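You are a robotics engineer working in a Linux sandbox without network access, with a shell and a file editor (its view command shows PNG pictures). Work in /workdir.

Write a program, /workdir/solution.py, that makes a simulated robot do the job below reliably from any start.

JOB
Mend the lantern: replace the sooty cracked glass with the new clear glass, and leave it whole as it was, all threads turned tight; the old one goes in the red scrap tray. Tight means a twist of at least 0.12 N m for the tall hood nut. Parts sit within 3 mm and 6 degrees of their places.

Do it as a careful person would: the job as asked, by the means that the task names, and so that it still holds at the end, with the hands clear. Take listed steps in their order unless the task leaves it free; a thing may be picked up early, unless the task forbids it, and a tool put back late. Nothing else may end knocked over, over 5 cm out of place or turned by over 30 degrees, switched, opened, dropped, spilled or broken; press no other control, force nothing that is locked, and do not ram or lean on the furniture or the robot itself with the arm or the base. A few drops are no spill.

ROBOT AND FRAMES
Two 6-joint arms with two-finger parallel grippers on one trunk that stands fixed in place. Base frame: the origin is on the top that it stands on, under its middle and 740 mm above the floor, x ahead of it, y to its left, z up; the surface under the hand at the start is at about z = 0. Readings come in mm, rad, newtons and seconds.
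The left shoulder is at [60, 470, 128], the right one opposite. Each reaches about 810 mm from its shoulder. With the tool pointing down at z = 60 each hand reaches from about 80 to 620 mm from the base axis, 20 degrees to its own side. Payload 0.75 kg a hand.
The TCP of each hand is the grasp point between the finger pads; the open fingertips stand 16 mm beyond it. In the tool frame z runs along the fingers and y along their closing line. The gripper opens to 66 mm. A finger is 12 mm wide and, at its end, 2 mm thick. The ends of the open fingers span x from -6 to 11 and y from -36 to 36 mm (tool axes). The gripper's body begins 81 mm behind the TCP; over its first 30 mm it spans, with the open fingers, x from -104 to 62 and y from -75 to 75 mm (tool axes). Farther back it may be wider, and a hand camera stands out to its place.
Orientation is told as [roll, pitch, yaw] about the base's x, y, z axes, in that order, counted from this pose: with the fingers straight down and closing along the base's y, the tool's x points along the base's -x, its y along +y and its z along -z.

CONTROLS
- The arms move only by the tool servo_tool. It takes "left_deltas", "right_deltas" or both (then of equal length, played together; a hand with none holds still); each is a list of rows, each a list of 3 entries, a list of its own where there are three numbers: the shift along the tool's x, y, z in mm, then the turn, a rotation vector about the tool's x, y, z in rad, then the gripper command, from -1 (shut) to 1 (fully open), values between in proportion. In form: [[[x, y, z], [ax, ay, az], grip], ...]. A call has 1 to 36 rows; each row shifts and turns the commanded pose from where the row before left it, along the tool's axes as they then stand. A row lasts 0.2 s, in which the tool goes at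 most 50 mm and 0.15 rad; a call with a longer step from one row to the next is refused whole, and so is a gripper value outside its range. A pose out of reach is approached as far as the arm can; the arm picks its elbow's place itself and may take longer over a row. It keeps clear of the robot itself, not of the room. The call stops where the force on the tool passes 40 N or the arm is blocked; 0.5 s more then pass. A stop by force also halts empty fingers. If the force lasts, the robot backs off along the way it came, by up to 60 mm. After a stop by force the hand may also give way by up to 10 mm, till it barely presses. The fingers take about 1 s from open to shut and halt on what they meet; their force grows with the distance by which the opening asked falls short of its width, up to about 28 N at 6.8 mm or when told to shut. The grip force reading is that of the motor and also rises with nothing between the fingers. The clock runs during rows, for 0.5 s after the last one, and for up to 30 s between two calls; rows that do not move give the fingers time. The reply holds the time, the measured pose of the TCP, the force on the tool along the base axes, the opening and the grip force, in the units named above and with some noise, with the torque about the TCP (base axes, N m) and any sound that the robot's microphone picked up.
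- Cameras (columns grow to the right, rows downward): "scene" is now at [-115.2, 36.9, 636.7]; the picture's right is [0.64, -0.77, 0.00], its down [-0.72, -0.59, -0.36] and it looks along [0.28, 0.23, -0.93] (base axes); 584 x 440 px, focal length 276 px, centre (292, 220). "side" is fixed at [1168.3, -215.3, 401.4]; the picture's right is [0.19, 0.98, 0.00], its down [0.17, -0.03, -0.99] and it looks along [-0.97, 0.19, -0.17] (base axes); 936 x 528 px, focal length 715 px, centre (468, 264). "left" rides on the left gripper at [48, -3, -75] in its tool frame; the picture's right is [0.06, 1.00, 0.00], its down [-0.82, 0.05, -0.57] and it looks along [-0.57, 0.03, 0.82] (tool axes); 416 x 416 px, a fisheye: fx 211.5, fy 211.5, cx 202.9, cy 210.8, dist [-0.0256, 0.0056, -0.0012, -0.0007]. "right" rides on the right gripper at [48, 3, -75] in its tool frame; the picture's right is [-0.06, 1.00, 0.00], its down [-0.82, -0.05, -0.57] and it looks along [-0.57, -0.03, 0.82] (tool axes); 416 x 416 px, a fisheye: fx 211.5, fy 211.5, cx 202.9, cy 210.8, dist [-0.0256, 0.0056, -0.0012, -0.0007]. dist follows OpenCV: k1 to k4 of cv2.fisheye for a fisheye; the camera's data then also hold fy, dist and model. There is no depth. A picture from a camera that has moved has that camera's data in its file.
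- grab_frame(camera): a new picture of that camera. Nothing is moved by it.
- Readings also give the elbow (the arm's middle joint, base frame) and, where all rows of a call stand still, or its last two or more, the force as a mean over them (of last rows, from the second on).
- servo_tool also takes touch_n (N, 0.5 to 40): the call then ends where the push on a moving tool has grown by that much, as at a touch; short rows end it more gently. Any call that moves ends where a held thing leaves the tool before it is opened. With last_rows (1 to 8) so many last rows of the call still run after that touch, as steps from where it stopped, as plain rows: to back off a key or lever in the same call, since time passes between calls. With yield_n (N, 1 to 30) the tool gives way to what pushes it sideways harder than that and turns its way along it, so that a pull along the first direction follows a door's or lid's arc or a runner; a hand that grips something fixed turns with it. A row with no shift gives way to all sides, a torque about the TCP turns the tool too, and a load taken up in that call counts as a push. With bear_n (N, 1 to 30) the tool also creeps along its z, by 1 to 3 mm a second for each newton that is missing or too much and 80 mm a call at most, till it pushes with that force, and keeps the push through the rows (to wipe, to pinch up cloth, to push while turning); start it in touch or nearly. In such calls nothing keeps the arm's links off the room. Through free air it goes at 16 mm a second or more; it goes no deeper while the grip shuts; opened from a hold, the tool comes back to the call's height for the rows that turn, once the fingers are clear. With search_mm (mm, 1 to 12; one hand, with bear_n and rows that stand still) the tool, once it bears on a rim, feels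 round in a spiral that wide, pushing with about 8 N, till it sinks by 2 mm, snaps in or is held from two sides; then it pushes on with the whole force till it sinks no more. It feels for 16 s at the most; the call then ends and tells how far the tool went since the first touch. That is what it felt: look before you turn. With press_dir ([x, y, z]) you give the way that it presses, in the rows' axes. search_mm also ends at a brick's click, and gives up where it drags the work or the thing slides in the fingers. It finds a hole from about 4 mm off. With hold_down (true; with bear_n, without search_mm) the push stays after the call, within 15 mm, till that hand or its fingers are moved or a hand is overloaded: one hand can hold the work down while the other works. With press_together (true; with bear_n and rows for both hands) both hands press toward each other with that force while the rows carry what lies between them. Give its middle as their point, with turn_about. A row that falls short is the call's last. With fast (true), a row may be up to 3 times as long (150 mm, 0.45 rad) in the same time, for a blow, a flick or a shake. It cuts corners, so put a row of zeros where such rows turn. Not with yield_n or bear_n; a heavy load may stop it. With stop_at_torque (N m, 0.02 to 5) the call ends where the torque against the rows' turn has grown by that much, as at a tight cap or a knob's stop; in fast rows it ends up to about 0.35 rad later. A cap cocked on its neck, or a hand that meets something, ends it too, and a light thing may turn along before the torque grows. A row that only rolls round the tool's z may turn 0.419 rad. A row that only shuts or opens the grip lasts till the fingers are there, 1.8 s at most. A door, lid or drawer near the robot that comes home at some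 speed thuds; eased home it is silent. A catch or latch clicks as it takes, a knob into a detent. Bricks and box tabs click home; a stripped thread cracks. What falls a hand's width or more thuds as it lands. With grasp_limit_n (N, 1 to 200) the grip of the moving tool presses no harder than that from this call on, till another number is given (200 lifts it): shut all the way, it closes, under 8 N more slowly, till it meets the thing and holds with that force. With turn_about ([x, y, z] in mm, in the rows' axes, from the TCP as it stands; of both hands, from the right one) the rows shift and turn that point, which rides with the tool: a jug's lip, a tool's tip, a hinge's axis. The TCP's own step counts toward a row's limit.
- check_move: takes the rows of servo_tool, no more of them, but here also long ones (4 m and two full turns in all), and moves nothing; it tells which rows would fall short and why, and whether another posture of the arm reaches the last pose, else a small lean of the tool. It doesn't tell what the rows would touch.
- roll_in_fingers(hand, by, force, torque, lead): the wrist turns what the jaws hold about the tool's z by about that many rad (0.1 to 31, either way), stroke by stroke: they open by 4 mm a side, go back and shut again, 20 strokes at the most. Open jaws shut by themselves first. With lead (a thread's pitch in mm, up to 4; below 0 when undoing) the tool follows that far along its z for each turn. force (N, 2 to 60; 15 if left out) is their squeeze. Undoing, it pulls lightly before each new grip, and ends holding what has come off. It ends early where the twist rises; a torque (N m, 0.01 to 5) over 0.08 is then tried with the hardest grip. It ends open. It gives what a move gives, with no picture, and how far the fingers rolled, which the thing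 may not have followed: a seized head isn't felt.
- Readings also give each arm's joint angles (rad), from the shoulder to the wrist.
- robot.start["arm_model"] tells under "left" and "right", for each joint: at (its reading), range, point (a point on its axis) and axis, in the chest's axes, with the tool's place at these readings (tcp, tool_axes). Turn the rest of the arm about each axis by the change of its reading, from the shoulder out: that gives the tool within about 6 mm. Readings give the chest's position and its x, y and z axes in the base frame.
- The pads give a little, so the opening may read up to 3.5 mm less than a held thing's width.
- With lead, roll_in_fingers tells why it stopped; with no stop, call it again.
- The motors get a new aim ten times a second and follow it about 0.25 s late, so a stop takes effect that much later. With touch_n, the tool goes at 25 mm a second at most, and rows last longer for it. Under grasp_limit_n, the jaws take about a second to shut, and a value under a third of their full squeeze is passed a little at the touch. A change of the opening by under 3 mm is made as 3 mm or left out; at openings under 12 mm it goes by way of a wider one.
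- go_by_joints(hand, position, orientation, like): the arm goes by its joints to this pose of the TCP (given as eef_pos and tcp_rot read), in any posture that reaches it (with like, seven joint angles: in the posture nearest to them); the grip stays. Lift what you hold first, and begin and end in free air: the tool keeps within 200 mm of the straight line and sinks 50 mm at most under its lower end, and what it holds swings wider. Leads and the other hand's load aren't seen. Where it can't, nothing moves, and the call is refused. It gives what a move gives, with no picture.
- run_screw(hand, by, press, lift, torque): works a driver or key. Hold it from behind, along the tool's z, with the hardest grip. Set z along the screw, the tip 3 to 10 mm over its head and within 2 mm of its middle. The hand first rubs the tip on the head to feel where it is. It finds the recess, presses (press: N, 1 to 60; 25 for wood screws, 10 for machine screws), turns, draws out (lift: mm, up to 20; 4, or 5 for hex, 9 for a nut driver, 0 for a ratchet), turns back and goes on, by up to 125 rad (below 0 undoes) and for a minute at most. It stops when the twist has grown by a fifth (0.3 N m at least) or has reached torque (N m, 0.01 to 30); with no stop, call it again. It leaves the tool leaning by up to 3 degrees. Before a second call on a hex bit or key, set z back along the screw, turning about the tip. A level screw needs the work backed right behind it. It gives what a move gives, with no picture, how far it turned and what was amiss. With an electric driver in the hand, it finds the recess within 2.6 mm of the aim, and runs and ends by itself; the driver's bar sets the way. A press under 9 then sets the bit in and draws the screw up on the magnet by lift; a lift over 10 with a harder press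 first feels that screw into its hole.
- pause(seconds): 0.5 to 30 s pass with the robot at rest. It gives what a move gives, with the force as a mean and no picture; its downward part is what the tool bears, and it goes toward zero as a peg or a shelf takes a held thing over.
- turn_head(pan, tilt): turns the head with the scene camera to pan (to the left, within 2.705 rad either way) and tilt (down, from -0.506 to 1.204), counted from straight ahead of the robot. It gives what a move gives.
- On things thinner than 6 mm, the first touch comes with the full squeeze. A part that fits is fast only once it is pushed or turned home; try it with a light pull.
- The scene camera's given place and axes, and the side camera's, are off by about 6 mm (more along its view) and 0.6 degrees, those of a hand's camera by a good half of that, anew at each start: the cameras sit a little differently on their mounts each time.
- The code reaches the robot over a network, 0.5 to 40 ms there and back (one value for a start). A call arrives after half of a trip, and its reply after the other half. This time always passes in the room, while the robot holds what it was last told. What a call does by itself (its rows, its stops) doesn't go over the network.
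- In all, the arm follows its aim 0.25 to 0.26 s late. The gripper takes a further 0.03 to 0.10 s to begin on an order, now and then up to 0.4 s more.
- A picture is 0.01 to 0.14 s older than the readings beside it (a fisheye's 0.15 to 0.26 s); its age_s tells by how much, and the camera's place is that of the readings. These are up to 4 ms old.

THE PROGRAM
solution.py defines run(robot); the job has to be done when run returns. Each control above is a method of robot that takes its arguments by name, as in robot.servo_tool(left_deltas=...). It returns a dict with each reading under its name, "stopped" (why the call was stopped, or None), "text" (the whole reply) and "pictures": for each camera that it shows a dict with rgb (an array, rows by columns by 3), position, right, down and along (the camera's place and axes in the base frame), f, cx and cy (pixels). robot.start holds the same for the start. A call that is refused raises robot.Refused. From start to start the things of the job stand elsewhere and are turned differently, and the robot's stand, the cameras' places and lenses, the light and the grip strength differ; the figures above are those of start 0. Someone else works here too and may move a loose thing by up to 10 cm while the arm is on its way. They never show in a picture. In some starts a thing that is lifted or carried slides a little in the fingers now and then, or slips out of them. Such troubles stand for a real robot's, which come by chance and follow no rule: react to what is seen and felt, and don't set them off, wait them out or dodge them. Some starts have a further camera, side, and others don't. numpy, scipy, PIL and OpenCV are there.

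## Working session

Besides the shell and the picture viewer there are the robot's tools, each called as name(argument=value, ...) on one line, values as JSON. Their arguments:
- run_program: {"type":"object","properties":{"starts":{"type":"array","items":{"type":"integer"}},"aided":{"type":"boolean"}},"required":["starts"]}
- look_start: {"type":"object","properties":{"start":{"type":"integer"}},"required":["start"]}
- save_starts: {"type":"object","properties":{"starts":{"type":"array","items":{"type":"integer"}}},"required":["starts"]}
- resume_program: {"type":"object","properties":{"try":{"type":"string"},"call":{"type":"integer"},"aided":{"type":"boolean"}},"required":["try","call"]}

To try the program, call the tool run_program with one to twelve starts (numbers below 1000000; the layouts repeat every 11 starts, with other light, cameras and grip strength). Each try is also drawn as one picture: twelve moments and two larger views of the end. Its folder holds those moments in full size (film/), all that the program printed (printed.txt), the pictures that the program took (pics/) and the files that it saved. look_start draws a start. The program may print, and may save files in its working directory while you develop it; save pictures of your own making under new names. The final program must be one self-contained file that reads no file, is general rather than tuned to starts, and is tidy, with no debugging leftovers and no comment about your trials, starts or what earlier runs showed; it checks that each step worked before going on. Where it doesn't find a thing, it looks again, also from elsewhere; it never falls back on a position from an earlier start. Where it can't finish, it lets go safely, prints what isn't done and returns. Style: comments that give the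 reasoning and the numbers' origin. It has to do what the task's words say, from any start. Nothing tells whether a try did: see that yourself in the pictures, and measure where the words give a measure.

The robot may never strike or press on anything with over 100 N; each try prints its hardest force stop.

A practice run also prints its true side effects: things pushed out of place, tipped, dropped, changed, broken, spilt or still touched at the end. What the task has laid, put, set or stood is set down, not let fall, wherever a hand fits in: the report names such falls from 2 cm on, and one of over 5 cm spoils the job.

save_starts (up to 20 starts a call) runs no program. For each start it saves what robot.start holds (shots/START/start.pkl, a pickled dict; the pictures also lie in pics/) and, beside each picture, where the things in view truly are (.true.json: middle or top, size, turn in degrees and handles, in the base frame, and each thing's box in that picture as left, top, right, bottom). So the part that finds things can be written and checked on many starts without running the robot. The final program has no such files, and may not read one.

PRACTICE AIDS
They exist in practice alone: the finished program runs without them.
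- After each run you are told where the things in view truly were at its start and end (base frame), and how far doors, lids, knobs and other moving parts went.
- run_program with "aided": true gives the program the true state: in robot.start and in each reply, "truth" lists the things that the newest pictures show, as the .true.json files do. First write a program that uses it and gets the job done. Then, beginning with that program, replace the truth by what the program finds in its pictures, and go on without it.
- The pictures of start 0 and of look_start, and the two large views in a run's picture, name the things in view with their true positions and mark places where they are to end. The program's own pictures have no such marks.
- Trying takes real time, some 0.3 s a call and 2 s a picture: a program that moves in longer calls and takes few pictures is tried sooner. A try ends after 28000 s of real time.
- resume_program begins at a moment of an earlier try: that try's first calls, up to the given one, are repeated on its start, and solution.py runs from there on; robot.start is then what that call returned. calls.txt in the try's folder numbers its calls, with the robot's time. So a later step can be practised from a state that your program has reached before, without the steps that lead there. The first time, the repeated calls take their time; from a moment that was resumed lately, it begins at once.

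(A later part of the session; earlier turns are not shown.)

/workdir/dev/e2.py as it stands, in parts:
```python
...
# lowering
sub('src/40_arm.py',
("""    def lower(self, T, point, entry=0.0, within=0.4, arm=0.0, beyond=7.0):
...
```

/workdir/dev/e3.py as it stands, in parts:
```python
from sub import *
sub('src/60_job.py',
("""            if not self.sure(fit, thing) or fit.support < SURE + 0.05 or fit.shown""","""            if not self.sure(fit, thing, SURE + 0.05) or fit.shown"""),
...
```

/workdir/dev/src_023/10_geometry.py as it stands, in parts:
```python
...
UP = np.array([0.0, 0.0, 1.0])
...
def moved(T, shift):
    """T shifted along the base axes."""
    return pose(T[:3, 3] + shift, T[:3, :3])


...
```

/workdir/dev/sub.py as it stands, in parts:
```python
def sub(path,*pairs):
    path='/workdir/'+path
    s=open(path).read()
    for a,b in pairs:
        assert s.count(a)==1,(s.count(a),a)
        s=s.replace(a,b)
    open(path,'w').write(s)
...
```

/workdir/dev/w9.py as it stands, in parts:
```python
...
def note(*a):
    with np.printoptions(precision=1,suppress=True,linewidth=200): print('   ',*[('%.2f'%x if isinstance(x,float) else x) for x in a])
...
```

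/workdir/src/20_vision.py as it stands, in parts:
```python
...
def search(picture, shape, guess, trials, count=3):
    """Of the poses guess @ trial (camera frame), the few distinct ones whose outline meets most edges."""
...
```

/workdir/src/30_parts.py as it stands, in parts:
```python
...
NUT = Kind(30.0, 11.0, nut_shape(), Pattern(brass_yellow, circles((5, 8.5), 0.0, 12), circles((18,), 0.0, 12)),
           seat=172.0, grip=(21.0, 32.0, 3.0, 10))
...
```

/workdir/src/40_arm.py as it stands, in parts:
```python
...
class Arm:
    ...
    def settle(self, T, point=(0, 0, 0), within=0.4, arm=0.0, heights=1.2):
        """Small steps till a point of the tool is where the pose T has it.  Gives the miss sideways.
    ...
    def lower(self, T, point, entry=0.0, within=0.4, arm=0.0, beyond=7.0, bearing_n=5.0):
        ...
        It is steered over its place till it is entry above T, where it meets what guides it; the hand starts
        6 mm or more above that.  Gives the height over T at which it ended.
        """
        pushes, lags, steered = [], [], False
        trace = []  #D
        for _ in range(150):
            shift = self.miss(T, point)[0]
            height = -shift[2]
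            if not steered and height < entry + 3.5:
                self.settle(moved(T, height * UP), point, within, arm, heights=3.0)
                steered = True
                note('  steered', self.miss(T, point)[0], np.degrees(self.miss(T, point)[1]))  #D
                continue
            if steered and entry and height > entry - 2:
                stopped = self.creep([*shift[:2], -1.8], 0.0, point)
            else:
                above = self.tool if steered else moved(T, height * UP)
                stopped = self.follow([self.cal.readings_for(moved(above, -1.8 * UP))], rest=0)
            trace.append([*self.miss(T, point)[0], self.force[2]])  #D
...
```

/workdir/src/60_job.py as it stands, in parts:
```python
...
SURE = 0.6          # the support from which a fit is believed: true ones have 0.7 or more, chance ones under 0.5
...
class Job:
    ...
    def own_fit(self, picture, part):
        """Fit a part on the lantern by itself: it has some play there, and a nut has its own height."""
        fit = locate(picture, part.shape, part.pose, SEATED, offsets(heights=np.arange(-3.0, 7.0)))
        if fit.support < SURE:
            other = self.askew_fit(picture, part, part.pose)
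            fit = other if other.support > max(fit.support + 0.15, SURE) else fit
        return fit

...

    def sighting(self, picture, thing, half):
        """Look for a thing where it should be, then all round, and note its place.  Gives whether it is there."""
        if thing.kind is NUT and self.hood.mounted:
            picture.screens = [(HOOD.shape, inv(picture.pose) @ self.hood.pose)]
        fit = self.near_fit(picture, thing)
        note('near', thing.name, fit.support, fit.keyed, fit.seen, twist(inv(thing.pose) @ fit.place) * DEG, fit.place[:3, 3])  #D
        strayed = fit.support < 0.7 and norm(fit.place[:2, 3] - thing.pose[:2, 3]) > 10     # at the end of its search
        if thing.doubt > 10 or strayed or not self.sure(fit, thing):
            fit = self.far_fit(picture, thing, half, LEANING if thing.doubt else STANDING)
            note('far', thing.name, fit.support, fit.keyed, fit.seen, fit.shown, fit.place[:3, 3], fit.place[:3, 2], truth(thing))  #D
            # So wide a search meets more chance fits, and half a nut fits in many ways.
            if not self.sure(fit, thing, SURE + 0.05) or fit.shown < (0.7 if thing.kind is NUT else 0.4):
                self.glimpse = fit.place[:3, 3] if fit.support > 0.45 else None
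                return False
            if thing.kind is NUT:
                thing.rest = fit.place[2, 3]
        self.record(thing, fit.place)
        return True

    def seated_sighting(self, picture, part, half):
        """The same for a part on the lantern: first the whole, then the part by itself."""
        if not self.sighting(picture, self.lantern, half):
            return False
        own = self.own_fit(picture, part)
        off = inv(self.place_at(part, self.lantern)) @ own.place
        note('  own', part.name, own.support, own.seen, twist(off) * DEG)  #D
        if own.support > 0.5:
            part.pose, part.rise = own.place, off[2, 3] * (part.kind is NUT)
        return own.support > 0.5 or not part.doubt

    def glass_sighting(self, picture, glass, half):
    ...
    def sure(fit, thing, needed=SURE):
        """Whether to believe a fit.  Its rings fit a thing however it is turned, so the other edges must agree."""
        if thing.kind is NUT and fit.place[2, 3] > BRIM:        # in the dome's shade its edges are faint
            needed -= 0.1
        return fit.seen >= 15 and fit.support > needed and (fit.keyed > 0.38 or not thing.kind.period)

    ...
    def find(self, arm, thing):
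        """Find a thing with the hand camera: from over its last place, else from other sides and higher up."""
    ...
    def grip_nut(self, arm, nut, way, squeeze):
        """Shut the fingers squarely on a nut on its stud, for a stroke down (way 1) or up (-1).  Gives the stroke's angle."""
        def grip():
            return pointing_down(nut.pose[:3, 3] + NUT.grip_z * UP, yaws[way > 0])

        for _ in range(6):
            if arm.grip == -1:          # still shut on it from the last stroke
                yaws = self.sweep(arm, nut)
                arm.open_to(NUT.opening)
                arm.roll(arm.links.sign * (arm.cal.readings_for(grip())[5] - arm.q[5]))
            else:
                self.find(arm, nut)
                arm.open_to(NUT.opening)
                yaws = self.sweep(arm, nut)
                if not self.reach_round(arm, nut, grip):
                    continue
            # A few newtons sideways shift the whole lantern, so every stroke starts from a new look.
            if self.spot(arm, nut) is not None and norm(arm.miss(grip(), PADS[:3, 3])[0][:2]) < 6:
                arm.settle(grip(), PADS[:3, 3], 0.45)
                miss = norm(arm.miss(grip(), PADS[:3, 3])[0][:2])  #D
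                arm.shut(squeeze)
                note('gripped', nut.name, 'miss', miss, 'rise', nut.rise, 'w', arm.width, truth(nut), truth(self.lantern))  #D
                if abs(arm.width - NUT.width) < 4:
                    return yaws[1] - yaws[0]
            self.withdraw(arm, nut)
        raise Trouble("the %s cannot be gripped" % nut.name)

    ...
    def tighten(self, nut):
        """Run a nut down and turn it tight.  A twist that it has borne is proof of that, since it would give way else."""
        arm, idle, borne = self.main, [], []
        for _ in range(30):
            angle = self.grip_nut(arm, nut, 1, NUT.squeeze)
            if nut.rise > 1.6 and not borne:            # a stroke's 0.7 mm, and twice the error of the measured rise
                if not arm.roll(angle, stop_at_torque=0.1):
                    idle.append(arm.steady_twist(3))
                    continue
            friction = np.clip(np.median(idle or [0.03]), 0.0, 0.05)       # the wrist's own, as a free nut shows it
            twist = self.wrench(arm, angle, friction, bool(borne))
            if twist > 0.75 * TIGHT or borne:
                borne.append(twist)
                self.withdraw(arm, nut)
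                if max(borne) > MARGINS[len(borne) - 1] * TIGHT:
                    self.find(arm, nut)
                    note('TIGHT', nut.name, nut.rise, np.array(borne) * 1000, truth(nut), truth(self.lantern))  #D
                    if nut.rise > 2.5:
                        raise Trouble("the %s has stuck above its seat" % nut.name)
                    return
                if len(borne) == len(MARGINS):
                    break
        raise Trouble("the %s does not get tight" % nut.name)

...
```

View /workdir/dev/m.png

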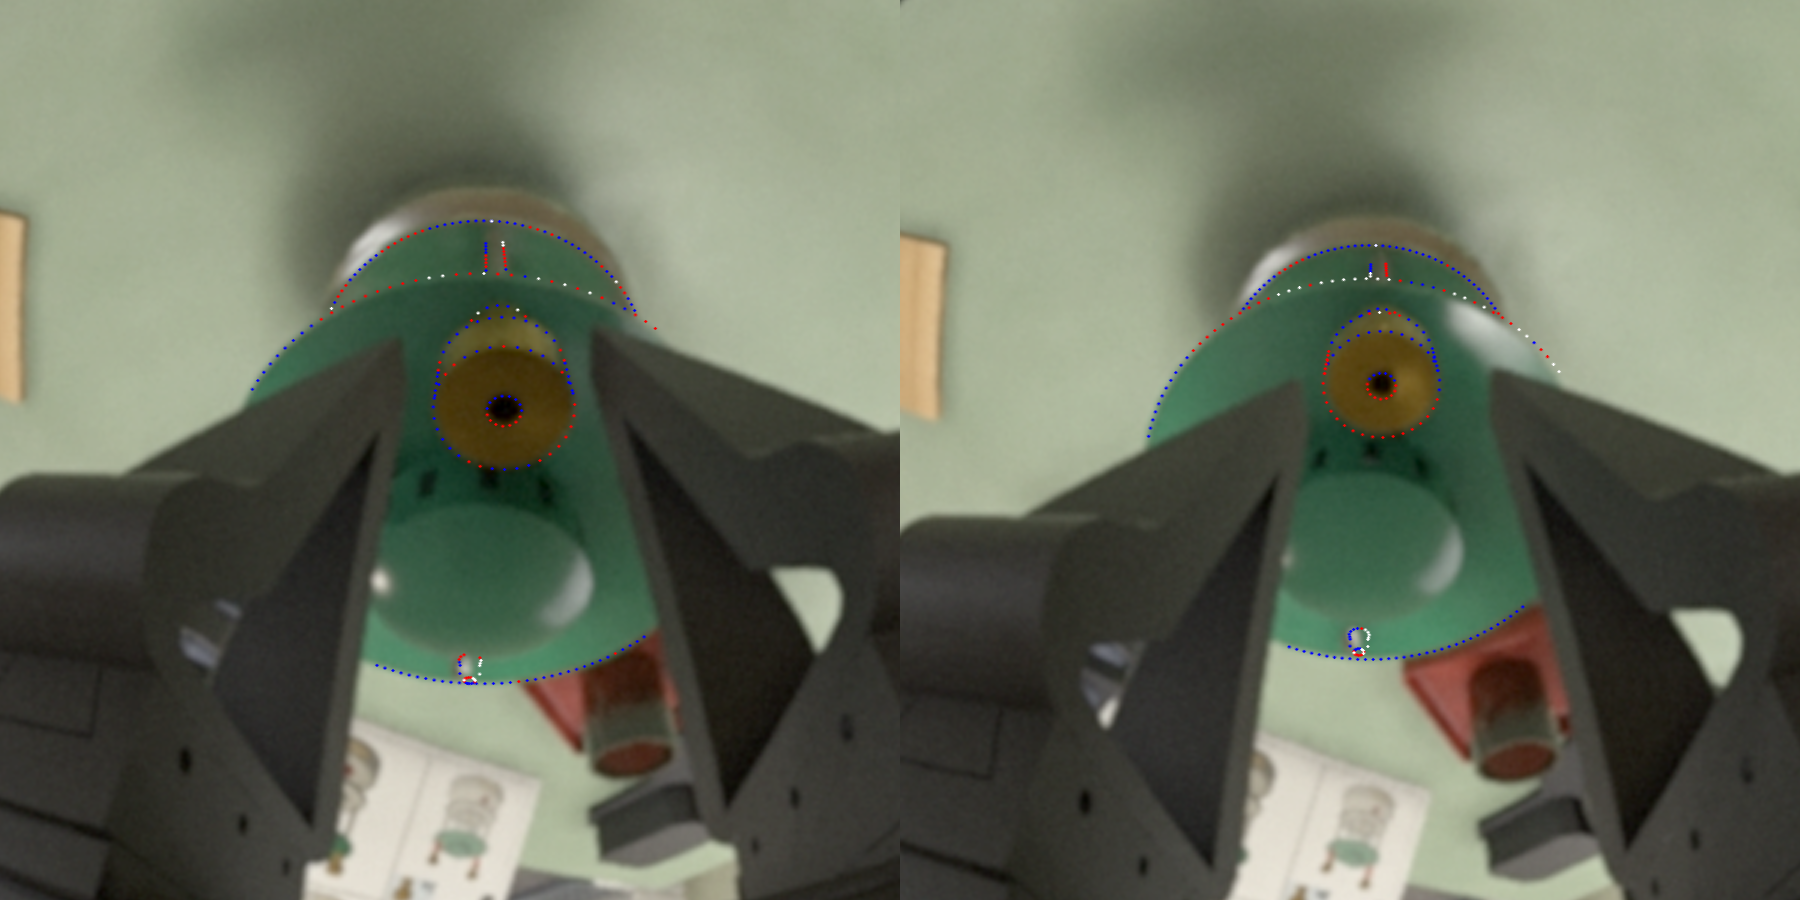

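```bash
cd /workdir && grep -hE '\] (near|far) ' runs/01[89]*/log.txt runs/02[0-6]*/log.txt | python3 -c "
import sys,re
for l in sys.stdin:
    m=re.search(r'\] (near|far) (\D+) (\d\.\d\d) (\d\.\d\d) (\d+) (.*)',l)
    k,name,s,ky,n,rest=m.groups()
    if int(n)>150 and 0.48<float(s)<=(0.6 if k=='near' else 0.65) and (float(ky)>0.38 or 'glass' in name): print(l[:190].rstrip())
" | head -60
```

```text
Traceback (most recent call last):
  File "<string>", line 5, in <module>
    k,name,s,ky,n,rest=m.groups()
                       ^^^^^^^^
AttributeError: 'NoneType' object has no attribute 'groups'
```

```bash
cd /workdir && grep -E '\] (near|far) ' runs/01[89]*/log.txt runs/02[0-6]*/log.txt | python3 -c "
import sys,re
for l in sys.stdin:
    m=re.search(r'\] (near|far) (\D+) (\d\.\d\d) (\d\.\d\d) (\d+) (.*)',l)
    if not m: continue
    k,name,s,ky,n,rest=m.groups()
    if int(n)>150 and 0.48<float(s)<=(0.6 if k=='near' else 0.65) and (float(ky)>0.38 or 'glass' in name): print(l[5:200].replace('/log.txt','').rstrip())
" | head -70
```

```text
020_start44:[385 496s p53] far new glass 0.56 0.00 257 1.00 [-239.6  234.9   76.1] [0. 0. 1.] T(-242,236,78 y133 t0)
020_start44:[429 566s p59] near lantern 0.52 0.49 355 [-0.2 -0.1  0.3  0.  -0.3 -0.1] [  0.8 190.3 149.3]
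020_start44:[429 566s p59] far lantern 0.52 0.50 355 1.00 [  0.8 190.2 149.3] [-0. -0.  1.] T(-2,194,149 y-145 t0)
020_start44:[432 573s p60] near lantern 0.50 0.63 418 [ 0.6  0.5  0.3 -0.5 -0.1  0.1] [  1.  191.2 149.3]
020_start44:[432 573s p60] far lantern 0.52 0.67 416 1.00 [  1.  191.3 149.1] [-0.  0.  1.] T(-2,194,149 y-145 t0)
020_start44:[435 580s p61] near lantern 0.52 0.50 409 [-0.1  1.1  2.3 -0.3 -0.6  1.1] [  0.2 191.3 151.4]
020_start44:[435 580s p61] far lantern 0.51 0.47 405 1.00 [ -0.9 191.8 151.7] [-0.  0.  1.] T(-2,194,149 y-145 t0)
020_start44:[438 589s p62] near lantern 0.56 0.60 419 [ 0.4  0.8  0.9 -0.1 -0.8  0.4] [  0.8 191.3 150. ]
020_start44:[438 589s p62] far lantern 0.58 0.60 418 1.00 [  0.3 191.1 149.4] [-0. -0.  1.] T(-2,194,149 y-145 t0)
020_start44:[441 595s p63] far lantern 0.53 0.63 407 1.00 [  0.6 191.3 151.7] [-0. -0.  1.] T(-2,194,149 y-145 t0)
020_start44:[447 613s p65] near lantern 0.50 0.54 411 [-0.6  0.9  0.8 -0.7 -0.2  0.7] [  0.1 191.3 150.1]
020_start44:[447 613s p65] far lantern 0.51 0.55 412 1.00 [ -0.1 191.3 150.1] [-0.  0.  1.] T(-2,194,149 y-145 t0)
020_start44:[450 619s p66] near lantern 0.53 0.62 405 [ 0.5  1.5  1.  -0.8  0.3  1.4] [  0.6 192.3 150.4]
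020_start44:[450 619s p66] far lantern 0.54 0.47 405 1.00 [ -0.6 192.7 150.5] [-0.  0.  1.] T(-2,194,149 y-145 t0)
020_start44:[453 627s p67] near lantern 0.60 0.64 417 [ 0.2  2.  -0.6 -1.1 -0.3  1.8] [  0.1 192.6 148.8]
020_start44:[457 634s p68] far lantern 0.56 0.40 368 0.99 [ -3. 191. 147.] [-0. -0.  1.] T(-2,194,149 y-145 t0)
020_start44:[463 652s p70] near lantern 0.52 0.58 399 [ 0.6  0.   0.7 -0.3  0.8 -0.1] [  0.5 193.  149.4]
020_start44:[463 652s p70] far lantern 0.52 0.42 398 1.00 [ -2.2 194.2 152.3] [-0.  0.  1.] T(-2,194,149 y-145 t0)
020_start44:[466 659s p71] near lantern 0.58 0.61 416 [ 0.9 -0.2 -1.4 -0.2  0.7 -0.5] [  1.  193.  147.4]
020_start44:[466 659s p71] far lantern 0.52 0.48 410 1.00 [ -0.2 193.7 148. ] [-0.  0.  1.] T(-2,194,149 y-145 t0)
020_start44:[469 665s p72] near lantern 0.52 0.65 397 [ 0.3 -0.5  0.7  0.2  0.7 -0.5] [  0.7 192.4 149.5]
020_start44:[485 706s p77] near lantern 0.51 0.53 406 [ 2.4  1.9 -1.4 -1.1  0.9  1.4] [  1.4 193.4 148.1]
020_start44:[485 706s p77] far lantern 0.57 0.39 404 1.00 [ -2.3 197.3 146.7] [-0.   0.1  1. ] T(-2,194,149 y-145 t0)
020_start44:[488 715s p78] far lantern 0.50 0.47 389 1.00 [ -1.6 194.9 144.7] [-0.  0.  1.] T(-2,194,149 y-145 t0)
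020_start44:[495 732s p80] near lantern 0.53 0.56 420 [-1.2 -0.   0.  -0.3 -0.5 -0.3] [  0.7 190.6 148.9]
020_start44:[495 732s p80] far lantern 0.52 0.52 421 1.00 [  0.6 190.6 148.8] [-0.  0.  1.] T(-2,194,149 y-145 t0)
020_start44:[498 740s p81] near lantern 0.49 0.52 406 [-0.8  0.7  1.  -0.7 -0.5 -0.1] [  0.7 191.4 149.9]
020_start44:[498 740s p81] far lantern 0.53 0.42 394 1.00 [ -3.6 190.2 151.1] [-0. -0.  1.] T(-2,194,149 y-145 t0)
020_start44:[501 746s p82] near lantern 0.54 0.61 402 [-1.6  2.6  0.2 -1.5 -1.3  2. ] [ -1.1 192.5 149. ]
020_start44:[501 746s p82] far lantern 0.50 0.46 400 1.00 [ -2.8 193.6 148.8] [-0.  0.  1.] T(-2,194,149 y-145 t0)
020_start44:[504 754s p83] near lantern 0.60 0.64 416 [-0.4  1.9 -0.4 -1.3 -0.7  1.2] [  0.3 192.6 148.4]
020_start44:[507 762s p84] near lantern 0.54 0.60 402 [-0.8  2.   1.9 -1.1 -0.7  1. ] [ -0.  192.5 150.8]
020_start44:[507 762s p84] far lantern 0.54 0.56 404 1.00 [ -0.4 192.3 150.6] [-0.  0.  1.] T(-2,194,149 y-145 t0)
020_start44:[514 783s p86] far lantern 0.50 0.46 391 1.00 [ -0.  190.2 149.6] [-0. -0.  1.] T(-2,194,149 y-145 t0)
020_start44:[517 792s p87] near lantern 0.56 0.70 419 [ 1.2  0.6 -1.3 -0.6  0.7  0.4] [  0.7 191.2 149.2]
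020_start44:[517 792s p87] far lantern 0.56 0.70 421 1.00 [  0.8 191.3 149. ] [-0.  0.  1.] T(-2,194,149 y-145 t0)
020_start44:[520 800s p88] near lantern 0.54 0.66 409 [ 1.2  0.2  0.5 -0.   0.5  0.6] [  0.9 190.8 151. ]
020_start44:[520 800s p88] far lantern 0.51 0.49 408 1.00 [ -0.6 192.9 150.6] [-0.  0.  1.] T(-2,194,149 y-145 t0)
020_start44:[523 808s p89] near lantern 0.55 0.55 419 [ 1.   0.7 -0.6 -0.4 -0.1  0.7] [  0.5 191.2 149.9]
020_start44:[523 808s p89] far lantern 0.55 0.53 419 1.00 [ -0.2 191.2 149.7] [-0. -0.  1.] T(-2,194,149 y-145 t0)
020_start44:[526 817s p90] near lantern 0.52 0.55 409 [ 1.5 -0.7  0.7  0.6  0.5 -0.7] [  1.7 190.3 151.3]
020_start44:[529 826s p91] near lantern 0.60 0.52 436 [ 1.   1.1 -0.5 -0.5  0.4 -0.7] [  0.2 191.5 150. ]
020_start44:[536 842s p93] near lantern 0.49 0.59 411 [ 0.4 -0.   0.1 -0.1  0.2  1.1] [  0.5 191.7 150.1]
020_start44:[536 842s p93] far lantern 0.56 0.48 400 1.00 [ -3.6 189.9 151.7] [-0. -0.  1.] T(-2,194,149 y-145 t0)
020_start44:[539 848s p94] near lantern 0.49 0.63 408 [ 0.6 -0.5  0.3  0.3  0.1  1. ] [  1.  191.5 150.3]
020_start44:[542 856s p95] near lantern 0.57 0.60 415 [ 0.7 -0.5 -0.1  0.3 -0.2  0.9] [  1.1 191.5 149.9]
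020_start44:[542 856s p95] far lantern 0.56 0.53 417 1.00 [  0.3 192.7 149.8] [-0.  0.  1.] T(-2,194,149 y-145 t0)
020_start44:[545 865s p96] near lantern 0.52 0.61 406 [ 3.   1.9  0.6 -1.1  1.8  2.1] [  1.7 194.8 150.6]
020_start44:[545 865s p96] far lantern 0.52 0.50 402 1.00 [ -0.8 192.2 151. ] [-0.  0.  1.] T(-2,194,149 y-145 t0)
020_start44:[552 882s p98] far lantern 0.50 0.39 409 1.00 [ -3.2 189.3 149.3] [-0. -0.  1.] T(-2,194,149 y-145 t0)
020_start44:[555 892s p99] near lantern 0.49 0.59 417 [ 1.   0.9 -1.2 -0.6  0.8  1.3] [  0.6 191.7 149.8]
020_start44:[555 892s p99] far lantern 0.50 0.60 416 1.00 [  0.6 191.8 150. ] [-0.  0.  1.] T(-2,194,149 y-145 t0)
020_start44:[558 898s p100] near lantern 0.52 0.67 412 [ 3.5  2.8 -0.1 -1.5  2.2  2. ] [  1.6 194.7 150.9]
020_start44:[558 898s p100] far lantern 0.55 0.58 409 1.00 [  0.6 191.6 151.1] [-0.  0.  1.] T(-2,194,149 y-145 t0)
020_start44:[561 906s p101] near lantern 0.57 0.59 419 [ 0.6 -0.  -0.3  0.2 -0.   1. ] [  0.8 190.8 150.7]
020_start44:[561 906s p101] far lantern 0.56 0.51 418 1.00 [ -0.1 190.7 149.8] [-0. -0.  1.] T(-2,194,149 y-145 t0)
020_start44:[564 914s p102] near lantern 0.54 0.70 411 [ 0.9  0.6 -0.1  0.   0.6  1.1] [  0.7 191.5 150.9]
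020_start44:[564 914s p102] far lantern 0.54 0.61 409 1.00 [  0.1 191.5 151.8] [-0. -0.  1.] T(-2,194,149 y-145 t0)
020_start44:[571 932s p104] near lantern 0.57 0.46 349 [ 0.8  0.8 -1.9 -0.8  0.6  1.4] [  0.6 191.6 148.1]
020_start44:[571 932s p104] far lantern 0.57 0.48 348 1.00 [  0.6 191.6 148. ] [-0.  0.  1.] T(-2,194,149 y-145 t0)
020_start44:[574 941s p105] near lantern 0.49 0.58 407 [ 0.8  0.6 -0.4 -0.6  0.4  0.4] [  0.7 191.4 149.6]
020_start44:[574 941s p105] far lantern 0.52 0.65 408 1.00 [  0.7 191.3 150.4] [-0.  0.  1.] T(-2,194,149 y-145 t0)
020_start44:[577 948s p106] near lantern 0.50 0.58 404 [ 0.4 -0.7  0.7  0.5  0.1 -0.3] [  1.2 190.2 150.8]
020_start44:[577 948s p106] far lantern 0.50 0.53 402 1.00 [ -1.3 193.8 149.9] [-0.  0.  1.] T(-2,194,149 y-145 t0)
020_start44:[580 956s p107] near lantern 0.58 0.65 415 [ 1.3  1.9 -1.4 -1.2  0.3  1.3] [  0.5 192.8 148.7]
020_start44:[580 956s p107] far lantern 0.53 0.43 409 1.00 [ -2.3 190.1 149.6] [-0. -0.  1.] T(-2,194,149 y-145 t0)
020_start44:[590 982s p110] near lantern 0.51 0.46 416 [ 0.4  0.2 -0.9 -0.3  0.6  0.6] [  0.7 190.5 148.9]
020_start44:[590 982s p110] far lantern 0.52 0.42 402 1.00 [ -1.8 190.1 148.9] [-0. -0.  1.] T(-2,194,149 y-145 t0)
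020_start44:[593 991s p111] far lantern 0.51 0.52 407 1.00 [ -0.3 191.  150.5] [-0. -0.  1.] T(-2,194,149 y-145 t0)
020_start44:[596 999s p112] near lantern 0.52 0.55 405 [ 1.1  2.1  0.7 -1.   0.5  1.8] [  0.2 192.3 150.5]Traceback (most recent call last):
  File "<string>", line 7, in <module>
    if int(n)>150 and 0.48<float(s)<=(0.6 if k=='near' else 0.65) and (float(ky)>0.38 or 'glass' in name): print(l[5:200].replace('/log.txt','').rstrip())
                                                                                                           ~~~~~^^^^^^^^^^^^^^^^^^^^^^^^^^^^^^^^^^^^^^^^^^
BrokenPipeError: [Errno 32] Broken pipe
```

```bash
cd /workdir/dev && cat > e4.py <<'E'
from sub import *
sub('src/60_job.py',
("""    def sighting(self, picture, thing, half):""","""    def sighting(self, picture, thing, half, needed=SURE):"""),
("""strayed or not self.sure(fit, thing):""","""strayed or not self.sure(fit, thing, needed):"""),
("""        if not self.sighting(picture, self.lantern, half):
            return False
        own = self.own_fit(picture, part)
""","""        # From as near as a nut is gripped, the parts' play puts their edges more than a pixel off the whole.
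        if not self.sighting(picture, self.lantern, half, SURE - 0.1 * (part.kind is NUT)):
            return False
        own = self.own_fit(picture, part)
"""),
("""        if own.support > 0.5:
            part.pose, part.rise = own.place, off[2, 3] * (part.kind is NUT)
        return own.support > 0.5 or not part.doubt
""","""        if own.support > 0.5 and own.seen >= 25:
            part.pose, part.rise = own.place, off[2, 3] * (part.kind is NUT)
            return True
        return not part.doubt
"""),
("""                    self.find(arm, nut)
                    note('TIGHT'""","""                    note('TIGHT'"""))
sub('src/40_arm.py',
("""            if not steered and height < entry + 3.5:
                self.settle(moved(T, height * UP), point, within, arm, heights=3.0)
""","""            if not steered and height < entry + 5.0:
                self.settle(moved(T, max(height, entry + 3.5) * UP), point, within, arm, heights=2.5)
"""))
E
python3 e4.py; grep -n "6 mm or more" ../src/40_arm.py; grep -h 'steered' ../runs/023*/log.txt ../runs/021*/log.txt | wc -l; for s in 63 64 59; do awk '/STEP 6/,/STEP 8/' ../runs/023_start$s/log.txt | grep -vE 'trace|steered| from |  cal |fingers|held ' | cut -c1-170 | head -60; echo; done
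```

```text
222:        6 mm or more above that.  Gives the height over T at which it ended.
183
[320 417s p44] STEP 6 put the old glass in the tray real 802 cpu 23
[320 417s p44] bring old glass right tray
[326 435s p45] sight tray 0.99 0.99 160 [-3.3  7.2 -4.3  0.4 -0.7 -3.9]
[329 441s p46] sight tray 1.00 1.00 156 [-2.2 -2.7 -0.5  0.8 -0.9  0.1]
[332 448s p47] sight tray 1.00 1.00 149 [-1.  -1.2  0.   0.5 -0.3 -0.1]
[335 453s p48] sight tray 0.97 0.97 153 [ 0.5  0.4  0.  -0.1  0.1  0. ]
[338 460s p49] sight tray 0.98 0.98 160 [-0.3 -0.1 -0.1  0.4  0.2 -0.1]
[341 466s p50] sight tray 1.00 1.00 149 [ 0.7  1.7  1.1 -1.2  1.7 -0.3]
[344 472s p51] sight tray 0.94 0.94 145 [ 0.   0.3 -0.1  0.   0.6 -0. ]
[347 478s p52] sight tray 0.99 0.99 160 [ 2.   0.7 -0.8 -0.5 -0.4  0.1]
[350 484s p53] sight tray 1.00 1.00 160 [ 0.3  0.5  0.5 -0.8  0.2  0.1]
[353 488s p54] sight tray 0.99 0.99 153 [-0.5 -1.2 -0.2  0.3 -0.1 -0.2]
[356 493s p55] sight tray 1.00 1.00 152 [-0.2 -1.2 -0.   0.5 -0.4  0. ]
[359 498s p56] sight tray 1.00 1.00 160 [ 0.3 -0.5  0.   0.1  0.1  0. ]
[362 504s p57] near tray 1.00 1.00 134 [-0.3 -1.  -0.2  0.1 -0.1 -0.1] [ 166.2 -173.1   24.8]
[365 510s p58] near lantern 0.62 0.54 396 [ 3.7  2.2  1.4  0.5 -0.1  0. ] [100.  110.  150.3]
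[365 510s p58]   own old glass 0.66 167 [-1.   0.3 -1.2 -0.2 -0.  -0. ]
[365 510s p58] grip old glass 3.72 -3.14 0.40
[369 514s p59] near lantern 0.54 0.45 380 [-1.   0.5  1.4 -0.1 -0.2 -0.4] [100.1 111.1 151.7]
[369 514s p59] far lantern 0.57 0.41 378 1.00 [100.1 111.1 151.9] [-0.  0.  1.] 
[369 514s p59] bring old glass right tray
[372 524s p60] near tray 0.99 0.99 141 [ 0.2  0.5  0.1  0.3 -0.1  0. ] [ 165.8 -173.4   24.9]
[375 531s p61] near lantern 0.67 0.62 396 [ 0.1 -0.1  0.4 -0.  -0.   0.1] [ 99.9 109.9 150.6]
[375 531s p61]   own old glass 0.68 167 [-0.9  0.2 -1.1 -0.2 -0.  -0. ]
[375 531s p61] grip old glass 3.72 -3.14 0.40
[379 535s p62] near lantern 0.59 0.58 380 [-1.   0.4  0.8 -0.1 -0.1 -0.5] [100.  111.  151.4]
[379 535s p62] far lantern 0.60 0.46 380 1.00 [ 99.9 111.2 151.7] [-0.  0.  1.] 
[379 535s p62] bring old glass right tray
[382 546s p63] near tray 0.99 0.99 139 [-0.1 -0.3  0.2 -0.1  0.1 -0.1] [ 166.  -173.2   25.1]
[385 552s p64] near lantern 0.67 0.66 399 [-0.4  0.4 -0.1  0.  -0.1  0.1] [100.1 110.5 150.6]
[385 552s p64]   own old glass 0.69 167 [-0.8  0.1 -1.1 -0.1  0.1 -0. ]
[385 552s p64] grip old glass 3.73 -3.14 0.40
[389 556s p65] near lantern 0.55 0.41 375 [-0.8  0.2  0.8  0.  -0.2 -0.4] [100.1 111.3 151.4]
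[389 556s p65] far lantern 0.62 0.37 377 1.00 [100.1 111.3 151.9] [-0.  0.  1.] 
[389 556s p65] bring old glass right tray
[392 566s p66] near tray 0.99 0.99 137 [-0.3 -0.2 -0.2 -0.1 -0.2  0.1] [ 166.4 -173.2   24.9]
[395 573s p67] near lantern 0.64 0.56 396 [ 0.4 -0.2 -0.2 -0.   0.   0.2] [100.  110.  150.4]
[395 573s p67]   own old glass 0.73 167 [-0.9  0.2 -1.2 -0.2  0.1 -0. ]
[395 573s p67] grip old glass 3.74 -3.14 0.40
[399 577s p68] near lantern 0.54 0.50 373 [-0.7  0.3  1.5 -0.  -0.2 -0.9] [100.1 110.7 151.9]
[399 577s p68] far lantern 0.58 0.42 375 1.00 [100.  110.9 152.2] [-0.  0.  1.] 
[399 577s p68] bring old glass right tray
[402 588s p69] near tray 1.00 1.00 133 [ 0.4 -0.1  0.1 -0.1  0.1 -0.1] [ 166.  -172.9   24.9]
[405 594s p70] near lantern 0.63 0.65 397 [ 0.1 -0.1  0.4  0.1  0.1 -0.3] [100.  109.8 150.8]
[405 594s p70]   own old glass 0.62 167 [-1.   0.2 -1.2 -0.1  0.1 -0. ]
[405 594s p70] grip old glass 3.72 -3.14 0.40
[409 599s p71] near lantern 0.59 0.41 377 [-1.3  0.3  0.6 -0.1 -0.4 -0.3] [ 99.8 111.1 151.4]
[409 599s p71] far lantern 0.63 0.41 378 1.00 [ 99.8 111.2 151.6] [-0.  0.  1.] 
[409 599s p71] bring old glass right tray
[412 608s p72] near tray 0.99 0.99 141 [-0.3  0.2  0.1  0.1  0.1  0.1] [ 166.2 -173.2   25.1]
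[415 614s p73] near lantern 0.65 0.59 395 [-0.2  0.3 -0.5 -0.   0.   0.3] [100.2 110.1 150.3]
[415 614s p73]   own old glass 0.66 167 [-0.6  0.1 -0.8 -0.   0.  -0. ]
[415 614s p73] grip old glass 3.74 -3.14 0.40
[419 618s p74] near lantern 0.58 0.53 377 [-0.6 -0.1  1.5 -0.  -0.2 -0.8] [ 99.9 110.6 151.8]
[419 618s p74] far lantern 0.62 0.43 380 1.00 [ 99.9 111.3 151.6] [-0.  0.  1.] 
[419 618s p74] bring old glass right tray
[422 628s p75] near tray 0.99 0.99 138 [ 0.1  0.1 -0.  -0.  -0.1  0. ] [ 166.  -173.3   25. ]
[425 635s p76] near lantern 0.70 0.58 398 [-0.2 -0.   0.3  0.1 -0.1 -0.3] [100.1 110.2 150.6]
[425 635s p76]   own old glass 0.72 167 [-0.8  0.2 -1.  -0.2 -0.  -0. ]
[425 635s p76] grip old glass 3.73 -3.14 0.40

[334 446s p47] STEP 6 put the old glass in the tray real 894 cpu 23
[334 446s p47] bring old glass left tray
[337 454s p48] near tray 0.87 0.87 128 [-2.4 -1.7 -2.7  0.3 -0.9  0.6] [ 152.8 -155.7   22.3]
[340 459s p49] near lantern 0.81 0.58 376 [-1.3  0.3 -0.9 -0.3 -0.8 -0. ] [167.4  53.  148.2]
[340 459s p49]   own old glass 0.89 167 [ 0.   0.1 -0.4 -0.1 -0.   0. ]
[340 459s p49] grip old glass 3.84 0.00 0.40
[344 463s p50] near lantern 0.69 0.43 360 [0.3 0.3 0.1 0.2 0.2 0.3] [167.9  52.9 148.3]
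[344 463s p50]   own old glass 0.79 167 [-0.2  0.1  0.2  0.1  0.6  0. ]
[351 471s p50] shut p [167.6  52.4 127.6] tilt [ 13.9 -17.2] roll 0.59 F [-0.2  4.2 -0.5] tw 0.058 w 57.40 14.30
[358 490s p52] near tray 0.69 0.69 70 [ 8.6 -2.3  2.5 -0.3  0.9  0.5] [ 148.8 -147.8   24.9]
[361 493s p53] near tray 0.77 0.77 69 [-10.8   1.9  -1.3  -0.1   0.1   0. ] [ 154.8 -157.    23.6]
[364 497s p54] near tray 0.80 0.80 60 [11.4 -1.8  1.3  0.1 -0.1  0. ] [ 148.3 -147.5   24.9]
[367 501s p55] near tray 0.84 0.84 63 [4.2 0.1 0.4 0.  0.  0.1] [ 145.4 -144.4   25.3]
[385 521s p56] lowered 0.7 p [231.  317.6  62.2] tilt [18.9 -9.6] roll 0.47 F [-2.1  3.   2.8] tw 0.052 w 57.40 14.70
[389 526s p57] near old glass 0.76 0.00 167 [ 0.4 -0.1 -0.1 -0.7  1.1 -0. ] [230.6 317.8  70.6]
[389 526s p57] left old glass [230.6 317.8  70.6] False  
[389 526s p57] bring old glass left tray
[393 536s p58] near tray 0.90 0.90 154 [-9.8  2.  -1.6 -0.7  0.5  0.1] [ 150.7 -152.9   23.7]
[396 545s p59] near old glass 0.93 0.00 167 [ 0.1 -0.4 -0.1  0.9  0.   0. ] [230.4 317.4  70.4]
[396 545s p59] grip old glass 3.29 0.00 0.40
[400 549s p60] near old glass 0.83 0.00 167 [-0.2  0.3  0.1 -0.7 -0.  -0. ] [230.5 317.8  70.5]
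[410 558s p60] shut p [230.3 317.9  62.1] tilt [ 15.6 -14.4] roll -0.04 F [-2.2  1.7 -0.1] tw -0.059 w 56.30 14.20
[416 569s p62] near tray 0.89 0.89 64 [ 7.1 -2.   1.6  0.7 -0.5 -0.1] [ 147.3 -146.3   25.3]
[419 572s p63] near tray 0.87 0.87 78 [-9.3 -0.5  0.1  0.  -0.1 -0.1] [ 154.  -152.9   25.4]
[422 576s p64] near tray 0.82 0.82 60 [12.7  0.1 -0.2 -0.   0.1  0. ] [ 145.3 -143.6   25.3]
[425 579s p65] near tray 0.87 0.87 89 [-12.8   0.6  -0.6  -0.1  -0.1  -0.1] [ 153.6 -153.4   24.7]
[439 597s p66] lowered -0.1 p [232.6 320.   61.1] tilt [ 18.7 -10.1] roll 0.43 F [-3.8  3.5  8.9] tw 0.012 w 56.30 14.10
[443 602s p67] near old glass 0.78 0.00 167 [ 0.3 -0.4  0.7 -0.6  0.8 -0. ] [233.2 319.1  70.6]
[443 602s p67] left old glass [233.2 319.1  70.6] False  
[443 602s p67] bring old glass left tray
[446 611s p68] near tray 0.91 0.91 147 [-1.1  2.2 -2.4  0.6 -0.6 -0.5] [ 152.7 -155.7   22.3]
[449 618s p69] near old glass 0.90 0.00 167 [-0.2 -0.2 -0.2  0.9  0.3  0. ] [233.  319.   70.3]
[449 618s p69] grip old glass 3.27 0.00 0.40
[453 622s p70] near old glass 0.86 0.00 167 [-0.2  0.1  0.2 -0.7  0.2 -0. ] [232.9 319.2  70.6]
[461 630s p70] shut p [232.4 319.8  62.8] tilt [ 16.5 -14.3] roll -0.02 F [ 4.5 -3.2  0.2] tw 0.070 w 57.00 13.50
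[467 642s p72] near tray 0.82 0.82 71 [ 7.9 -2.7  3.1 -0.5  0.8  0.6] [ 149.4 -148.1   25.5]
[470 645s p73] near tray 0.78 0.78 79 [11.7 -0.  -0.4 -0.  -0.2 -0.1] [ 141.4 -139.5   25.1]
[473 648s p74] near tray 0.77 0.77 61 [-1.4  0.  -0.  -0.   0.1  0.1] [ 142.4 -140.5   25.1]
[489 662s p75] lowered -0.9 p [ 143.3 -143.6   65.5] tilt [  5.1 -21.4] roll 0.10 F [-0.4 -0.6  2.9] tw 0.043 w 57.00 14.30
[493 666s p76] near old glass 0.77 0.00 167 [ 0.  -0.3  0.3  0.8  0.8 -0. ] [ 143.2 -144.4   73.4]
[493 666s p76] left old glass [ 143.2 -144.4   73.4] False  
[493 666s p76] STEP 7 put on the new glass real 1264 cpu 31
[493 666s p76] bring new glass left lantern
[497 677s p77] near new glass 0.27 0.00 257 [-1.   8.2  2.8  0.5 -0.1  0. ] [-201.   213.2   80.8]
[497 677s p77] far new glass 0.91 0.00 304 1.00 [-167.6  260.1   75.7] [-0.  0.  1.] 
[497 677s p77] grip new glass 0.38 0.00 0.00
[501 688s p78] near new glass 0.81 0.00 287 [0.3 0.2 0.9 0.  0.2 0. ] [-167.7  259.8   76.6]
[507 694s p78] shut p [-167.4  259.5   68.6] tilt [0.6 0.1] roll -0.02 F [-3.6 -3.5 -0.5] tw 0.019 w 57.00 14.00
[513 707s p80] near lantern 0.97 1.00 114 [ 0.5 -0.9  1.5 -0.1  0.4 -0.3] [167.5  52.  149.7]
[535 728s p81] lowered -1.1 p [168.   50.6 127.4] tilt [-0.3  0.6] roll 0.36 F [-0.3  1.8  2.3] tw -0.038 w 57.00 13.90
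[537 729s p82]   down True [ 1.4 -0.5 -1.1 -0.1  0.  -0.3]
[541 734s p83] near lantern 0.70 0.83 245 [-0.   0.1 -0.2  0.1 -0.   0.1] [167.6  52.1 149.5]
[541 734s p83]   seat new glass 0.65 0.40 [ 1.5 -0.8 -1.1 -0.4 -0.3 -0. ] [-7.7  3.9  2.2 -4.9 -6.8 -0.1]
[541 734s p83] left new glass [167.9  50.5 135.4] True  
[541 734s p83] STEP 8 put on the collar real 1388 cpu 42

[340 457s p45] STEP 6 put the old glass in the tray real 898 cpu 28
[340 457s p45] bring old glass right tray
[343 464s p46] near tray 0.99 0.99 127 [ 4.6 -9.5 -2.6  0.1 -0.3  4.5] [ 295.  -245.7   22.4]
[346 468s p47] near lantern 0.71 0.56 368 [ 0.2  0.1 -0.2 -0.5 -0.1  1. ] [ 173.4 -116.5  149. ]
[346 468s p47]   own old glass 0.87 167 [ 0.   0.1 -0.3 -0.2  0.  -0. ]
[346 468s p47] grip old glass 1.34 -3.14 0.00
[350 474s p48] near lantern 0.72 0.41 352 [-0.4 -0.  -0.1  0.4 -0.  -1.2] [ 173.  -116.3  148.8]
[350 474s p48]   own old glass 0.87 167 [-0.  -0.   0.  -0.1 -0.1 -0. ]
[356 481s p48] shut p [ 173.  -115.9  127.1] tilt [-0.  -0.1] roll -1.28 F [2.1 5.6 0.1] tw 0.022 w 57.40 15.80
[363 498s p50] near tray 1.00 1.00 92 [-0.2  0.   1.4  0.2  0.4 -0.1] [ 295.1 -245.9   23.8]
[379 512s p51] lowered -1.6 p [ 295.9 -245.1   63.8] tilt [0.3 0.3] roll 0.04 F [ 0.4 -0.5  6.9] tw 0.028 w 57.40 16.00
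[383 516s p52] near old glass 0.84 0.00 167 [ 0.   0.1  1.  -0.6 -2.1  0. ] [ 296.1 -245.1   73.4]
[383 516s p52] left old glass [ 296.1 -245.1   73.4] False  
[383 516s p52] STEP 7 put on the new glass real 987 cpu 29
[383 516s p52] bring new glass left [180.  40.]
[389 536s p53] sight board 0.99 0.99 160 [-17.5  -4.9   2.1  -1.5   2.9   3.6]
[392 542s p54] sight board 0.96 0.96 160 [ 0.1 -3.  -0.4  2.1 -0.1 -0.1]
[395 548s p55] sight board 0.95 0.95 157 [-0.9  2.4  0.4 -0.2 -0.1 -0.1]
[398 554s p56] sight board 0.94 0.94 160 [-0.2  0.1  0.1  0.1 -0.2 -0. ]
[401 563s p57] sight board 0.99 0.99 159 [-0.6 -0.3  0.  -0.   0.2 -0.1]
[404 569s p58] sight board 0.83 0.83 144 [-0.4  0.6  0.2 -0.2  0.1  0. ]
[407 573s p59] near new glass 0.14 0.00 256 [  6.6 -10.3  -3.6  -1.9  -0.8   0. ] [-83.4 139.7  74.4]
[407 573s p59] far new glass 0.89 0.00 262 1.00 [-106.3  185.5   78.5] [-0. -0.  1.] 
[407 573s p59] grip new glass 0.21 0.00 0.00
[411 586s p60] near new glass 0.78 0.00 281 [ 1.1 -0.6  0.5 -0.1 -0.7 -0.1] [-107.4  184.9   78.9]
[418 593s p60] shut p [-108.4  184.4   70.3] tilt [-0.2 -0.5] roll 0.12 F [-1.5 -1.4 -1.7] tw 0.052 w 55.40 16.00
[438 618s p62] lowered 0.1 p [180.4  39.3  61.2] tilt [-0.  -0.4] roll 0.11 F [0.1 1.7 3.6] tw 0.057 w 55.40 15.90
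[442 622s p63] near new glass 0.77 0.00 281 [-0.3  0.5 -0.   0.5  0.3 -0.2] [180.6  40.   70.1]
[442 622s p63] left new glass [180.6  40.   70.1] False  
[442 622s p63] bring new glass right lantern
[446 637s p64] near new glass 0.74 0.00 280 [ 4.6  3.2 -1.3 -0.4  0.   0. ] [184.9  36.5  68.8]
[446 637s p64] grip new glass 1.31 0.00 0.00
[450 640s p65] near new glass 0.77 0.00 280 [ 0.2  0.3  0.5  0.2  0.7 -0. ] [184.7  36.7  69.4]
[455 645s p65]   BLOCKED [ -2.4  -5.2 -11.2] [-1.7  0.8 -0. ] [-1.  -2.6  1.9] 
[456 646s p65] bring new glass right lantern
[459 649s p66] near new glass 0.80 0.00 274 [-0.5 -0.3  0.1 -0.1 -0.6 -0. ] [184.8  36.1  69.4]
[459 649s p66] grip new glass 1.31 0.00 0.00
[463 652s p67] near new glass 0.79 0.00 280 [ 0.4  0.3 -0.2  0.1  0.6 -0. ] [184.6  36.6  69.3]
[470 660s p67] shut p [184.1  37.3  61.4] tilt [ 0.2 -0.6] roll -0.02 F [ 0.1 -0.3 -0.9] tw 0.076 w 55.80 14.90
[476 671s p69] near lantern 0.76 0.48 119 [ 0.7 -0.6 -1.6 -0.2  0.2  0.9] [ 173.3 -117.2  147.3]
[493 689s p70] lowered 3.6 p [ 172.5 -114.8  128.2] tilt [ 0.2 -0.3] roll -1.14 F [0.  2.1 2.2] tw 0.016 w 55.80 14.80
[495 690s p71]   down True [  -1.3    1.5    2.     0.4   -0.8 -179.8]
[499 695s p72] near lantern 0.58 0.55 244 [-0.5  0.6  2.2  0.2 -0.3 -0.6] [ 173.2 -116.4  149.5]
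[499 695s p72] far lantern 0.60 0.58 244 1.00 [ 173.1 -116.4  149.6] [-0. -0.  1.] 
[502 702s p73] near lantern 0.59 0.51 241 [-0.8  0.3  4.1 -0.2 -0.3 -0.8] [ 172.8 -116.4  151.3]
[502 702s p73] far lantern 0.65 0.54 240 0.85 [ 172.4 -115.1  151.9] [-0.  0.  1.] 
[505 707s p74] near lantern 0.72 0.75 278 [-0.2  0.2  3.  -0.1 -0.2 -0.8] [ 173.2 -116.9  150.2]
[505 707s p74]   seat new glass 0.61 0.49 [-0.6  1.  -1.5 -0.6 -0.1 -0. ] [ 2.  -4.4  5.6  3.6  4.8  0.1]
[505 707s p74] left new glass [ 173.3 -115.8  135.7] True  
[505 707s p74] STEP 8 put on the collar real 1290 cpu 67
```

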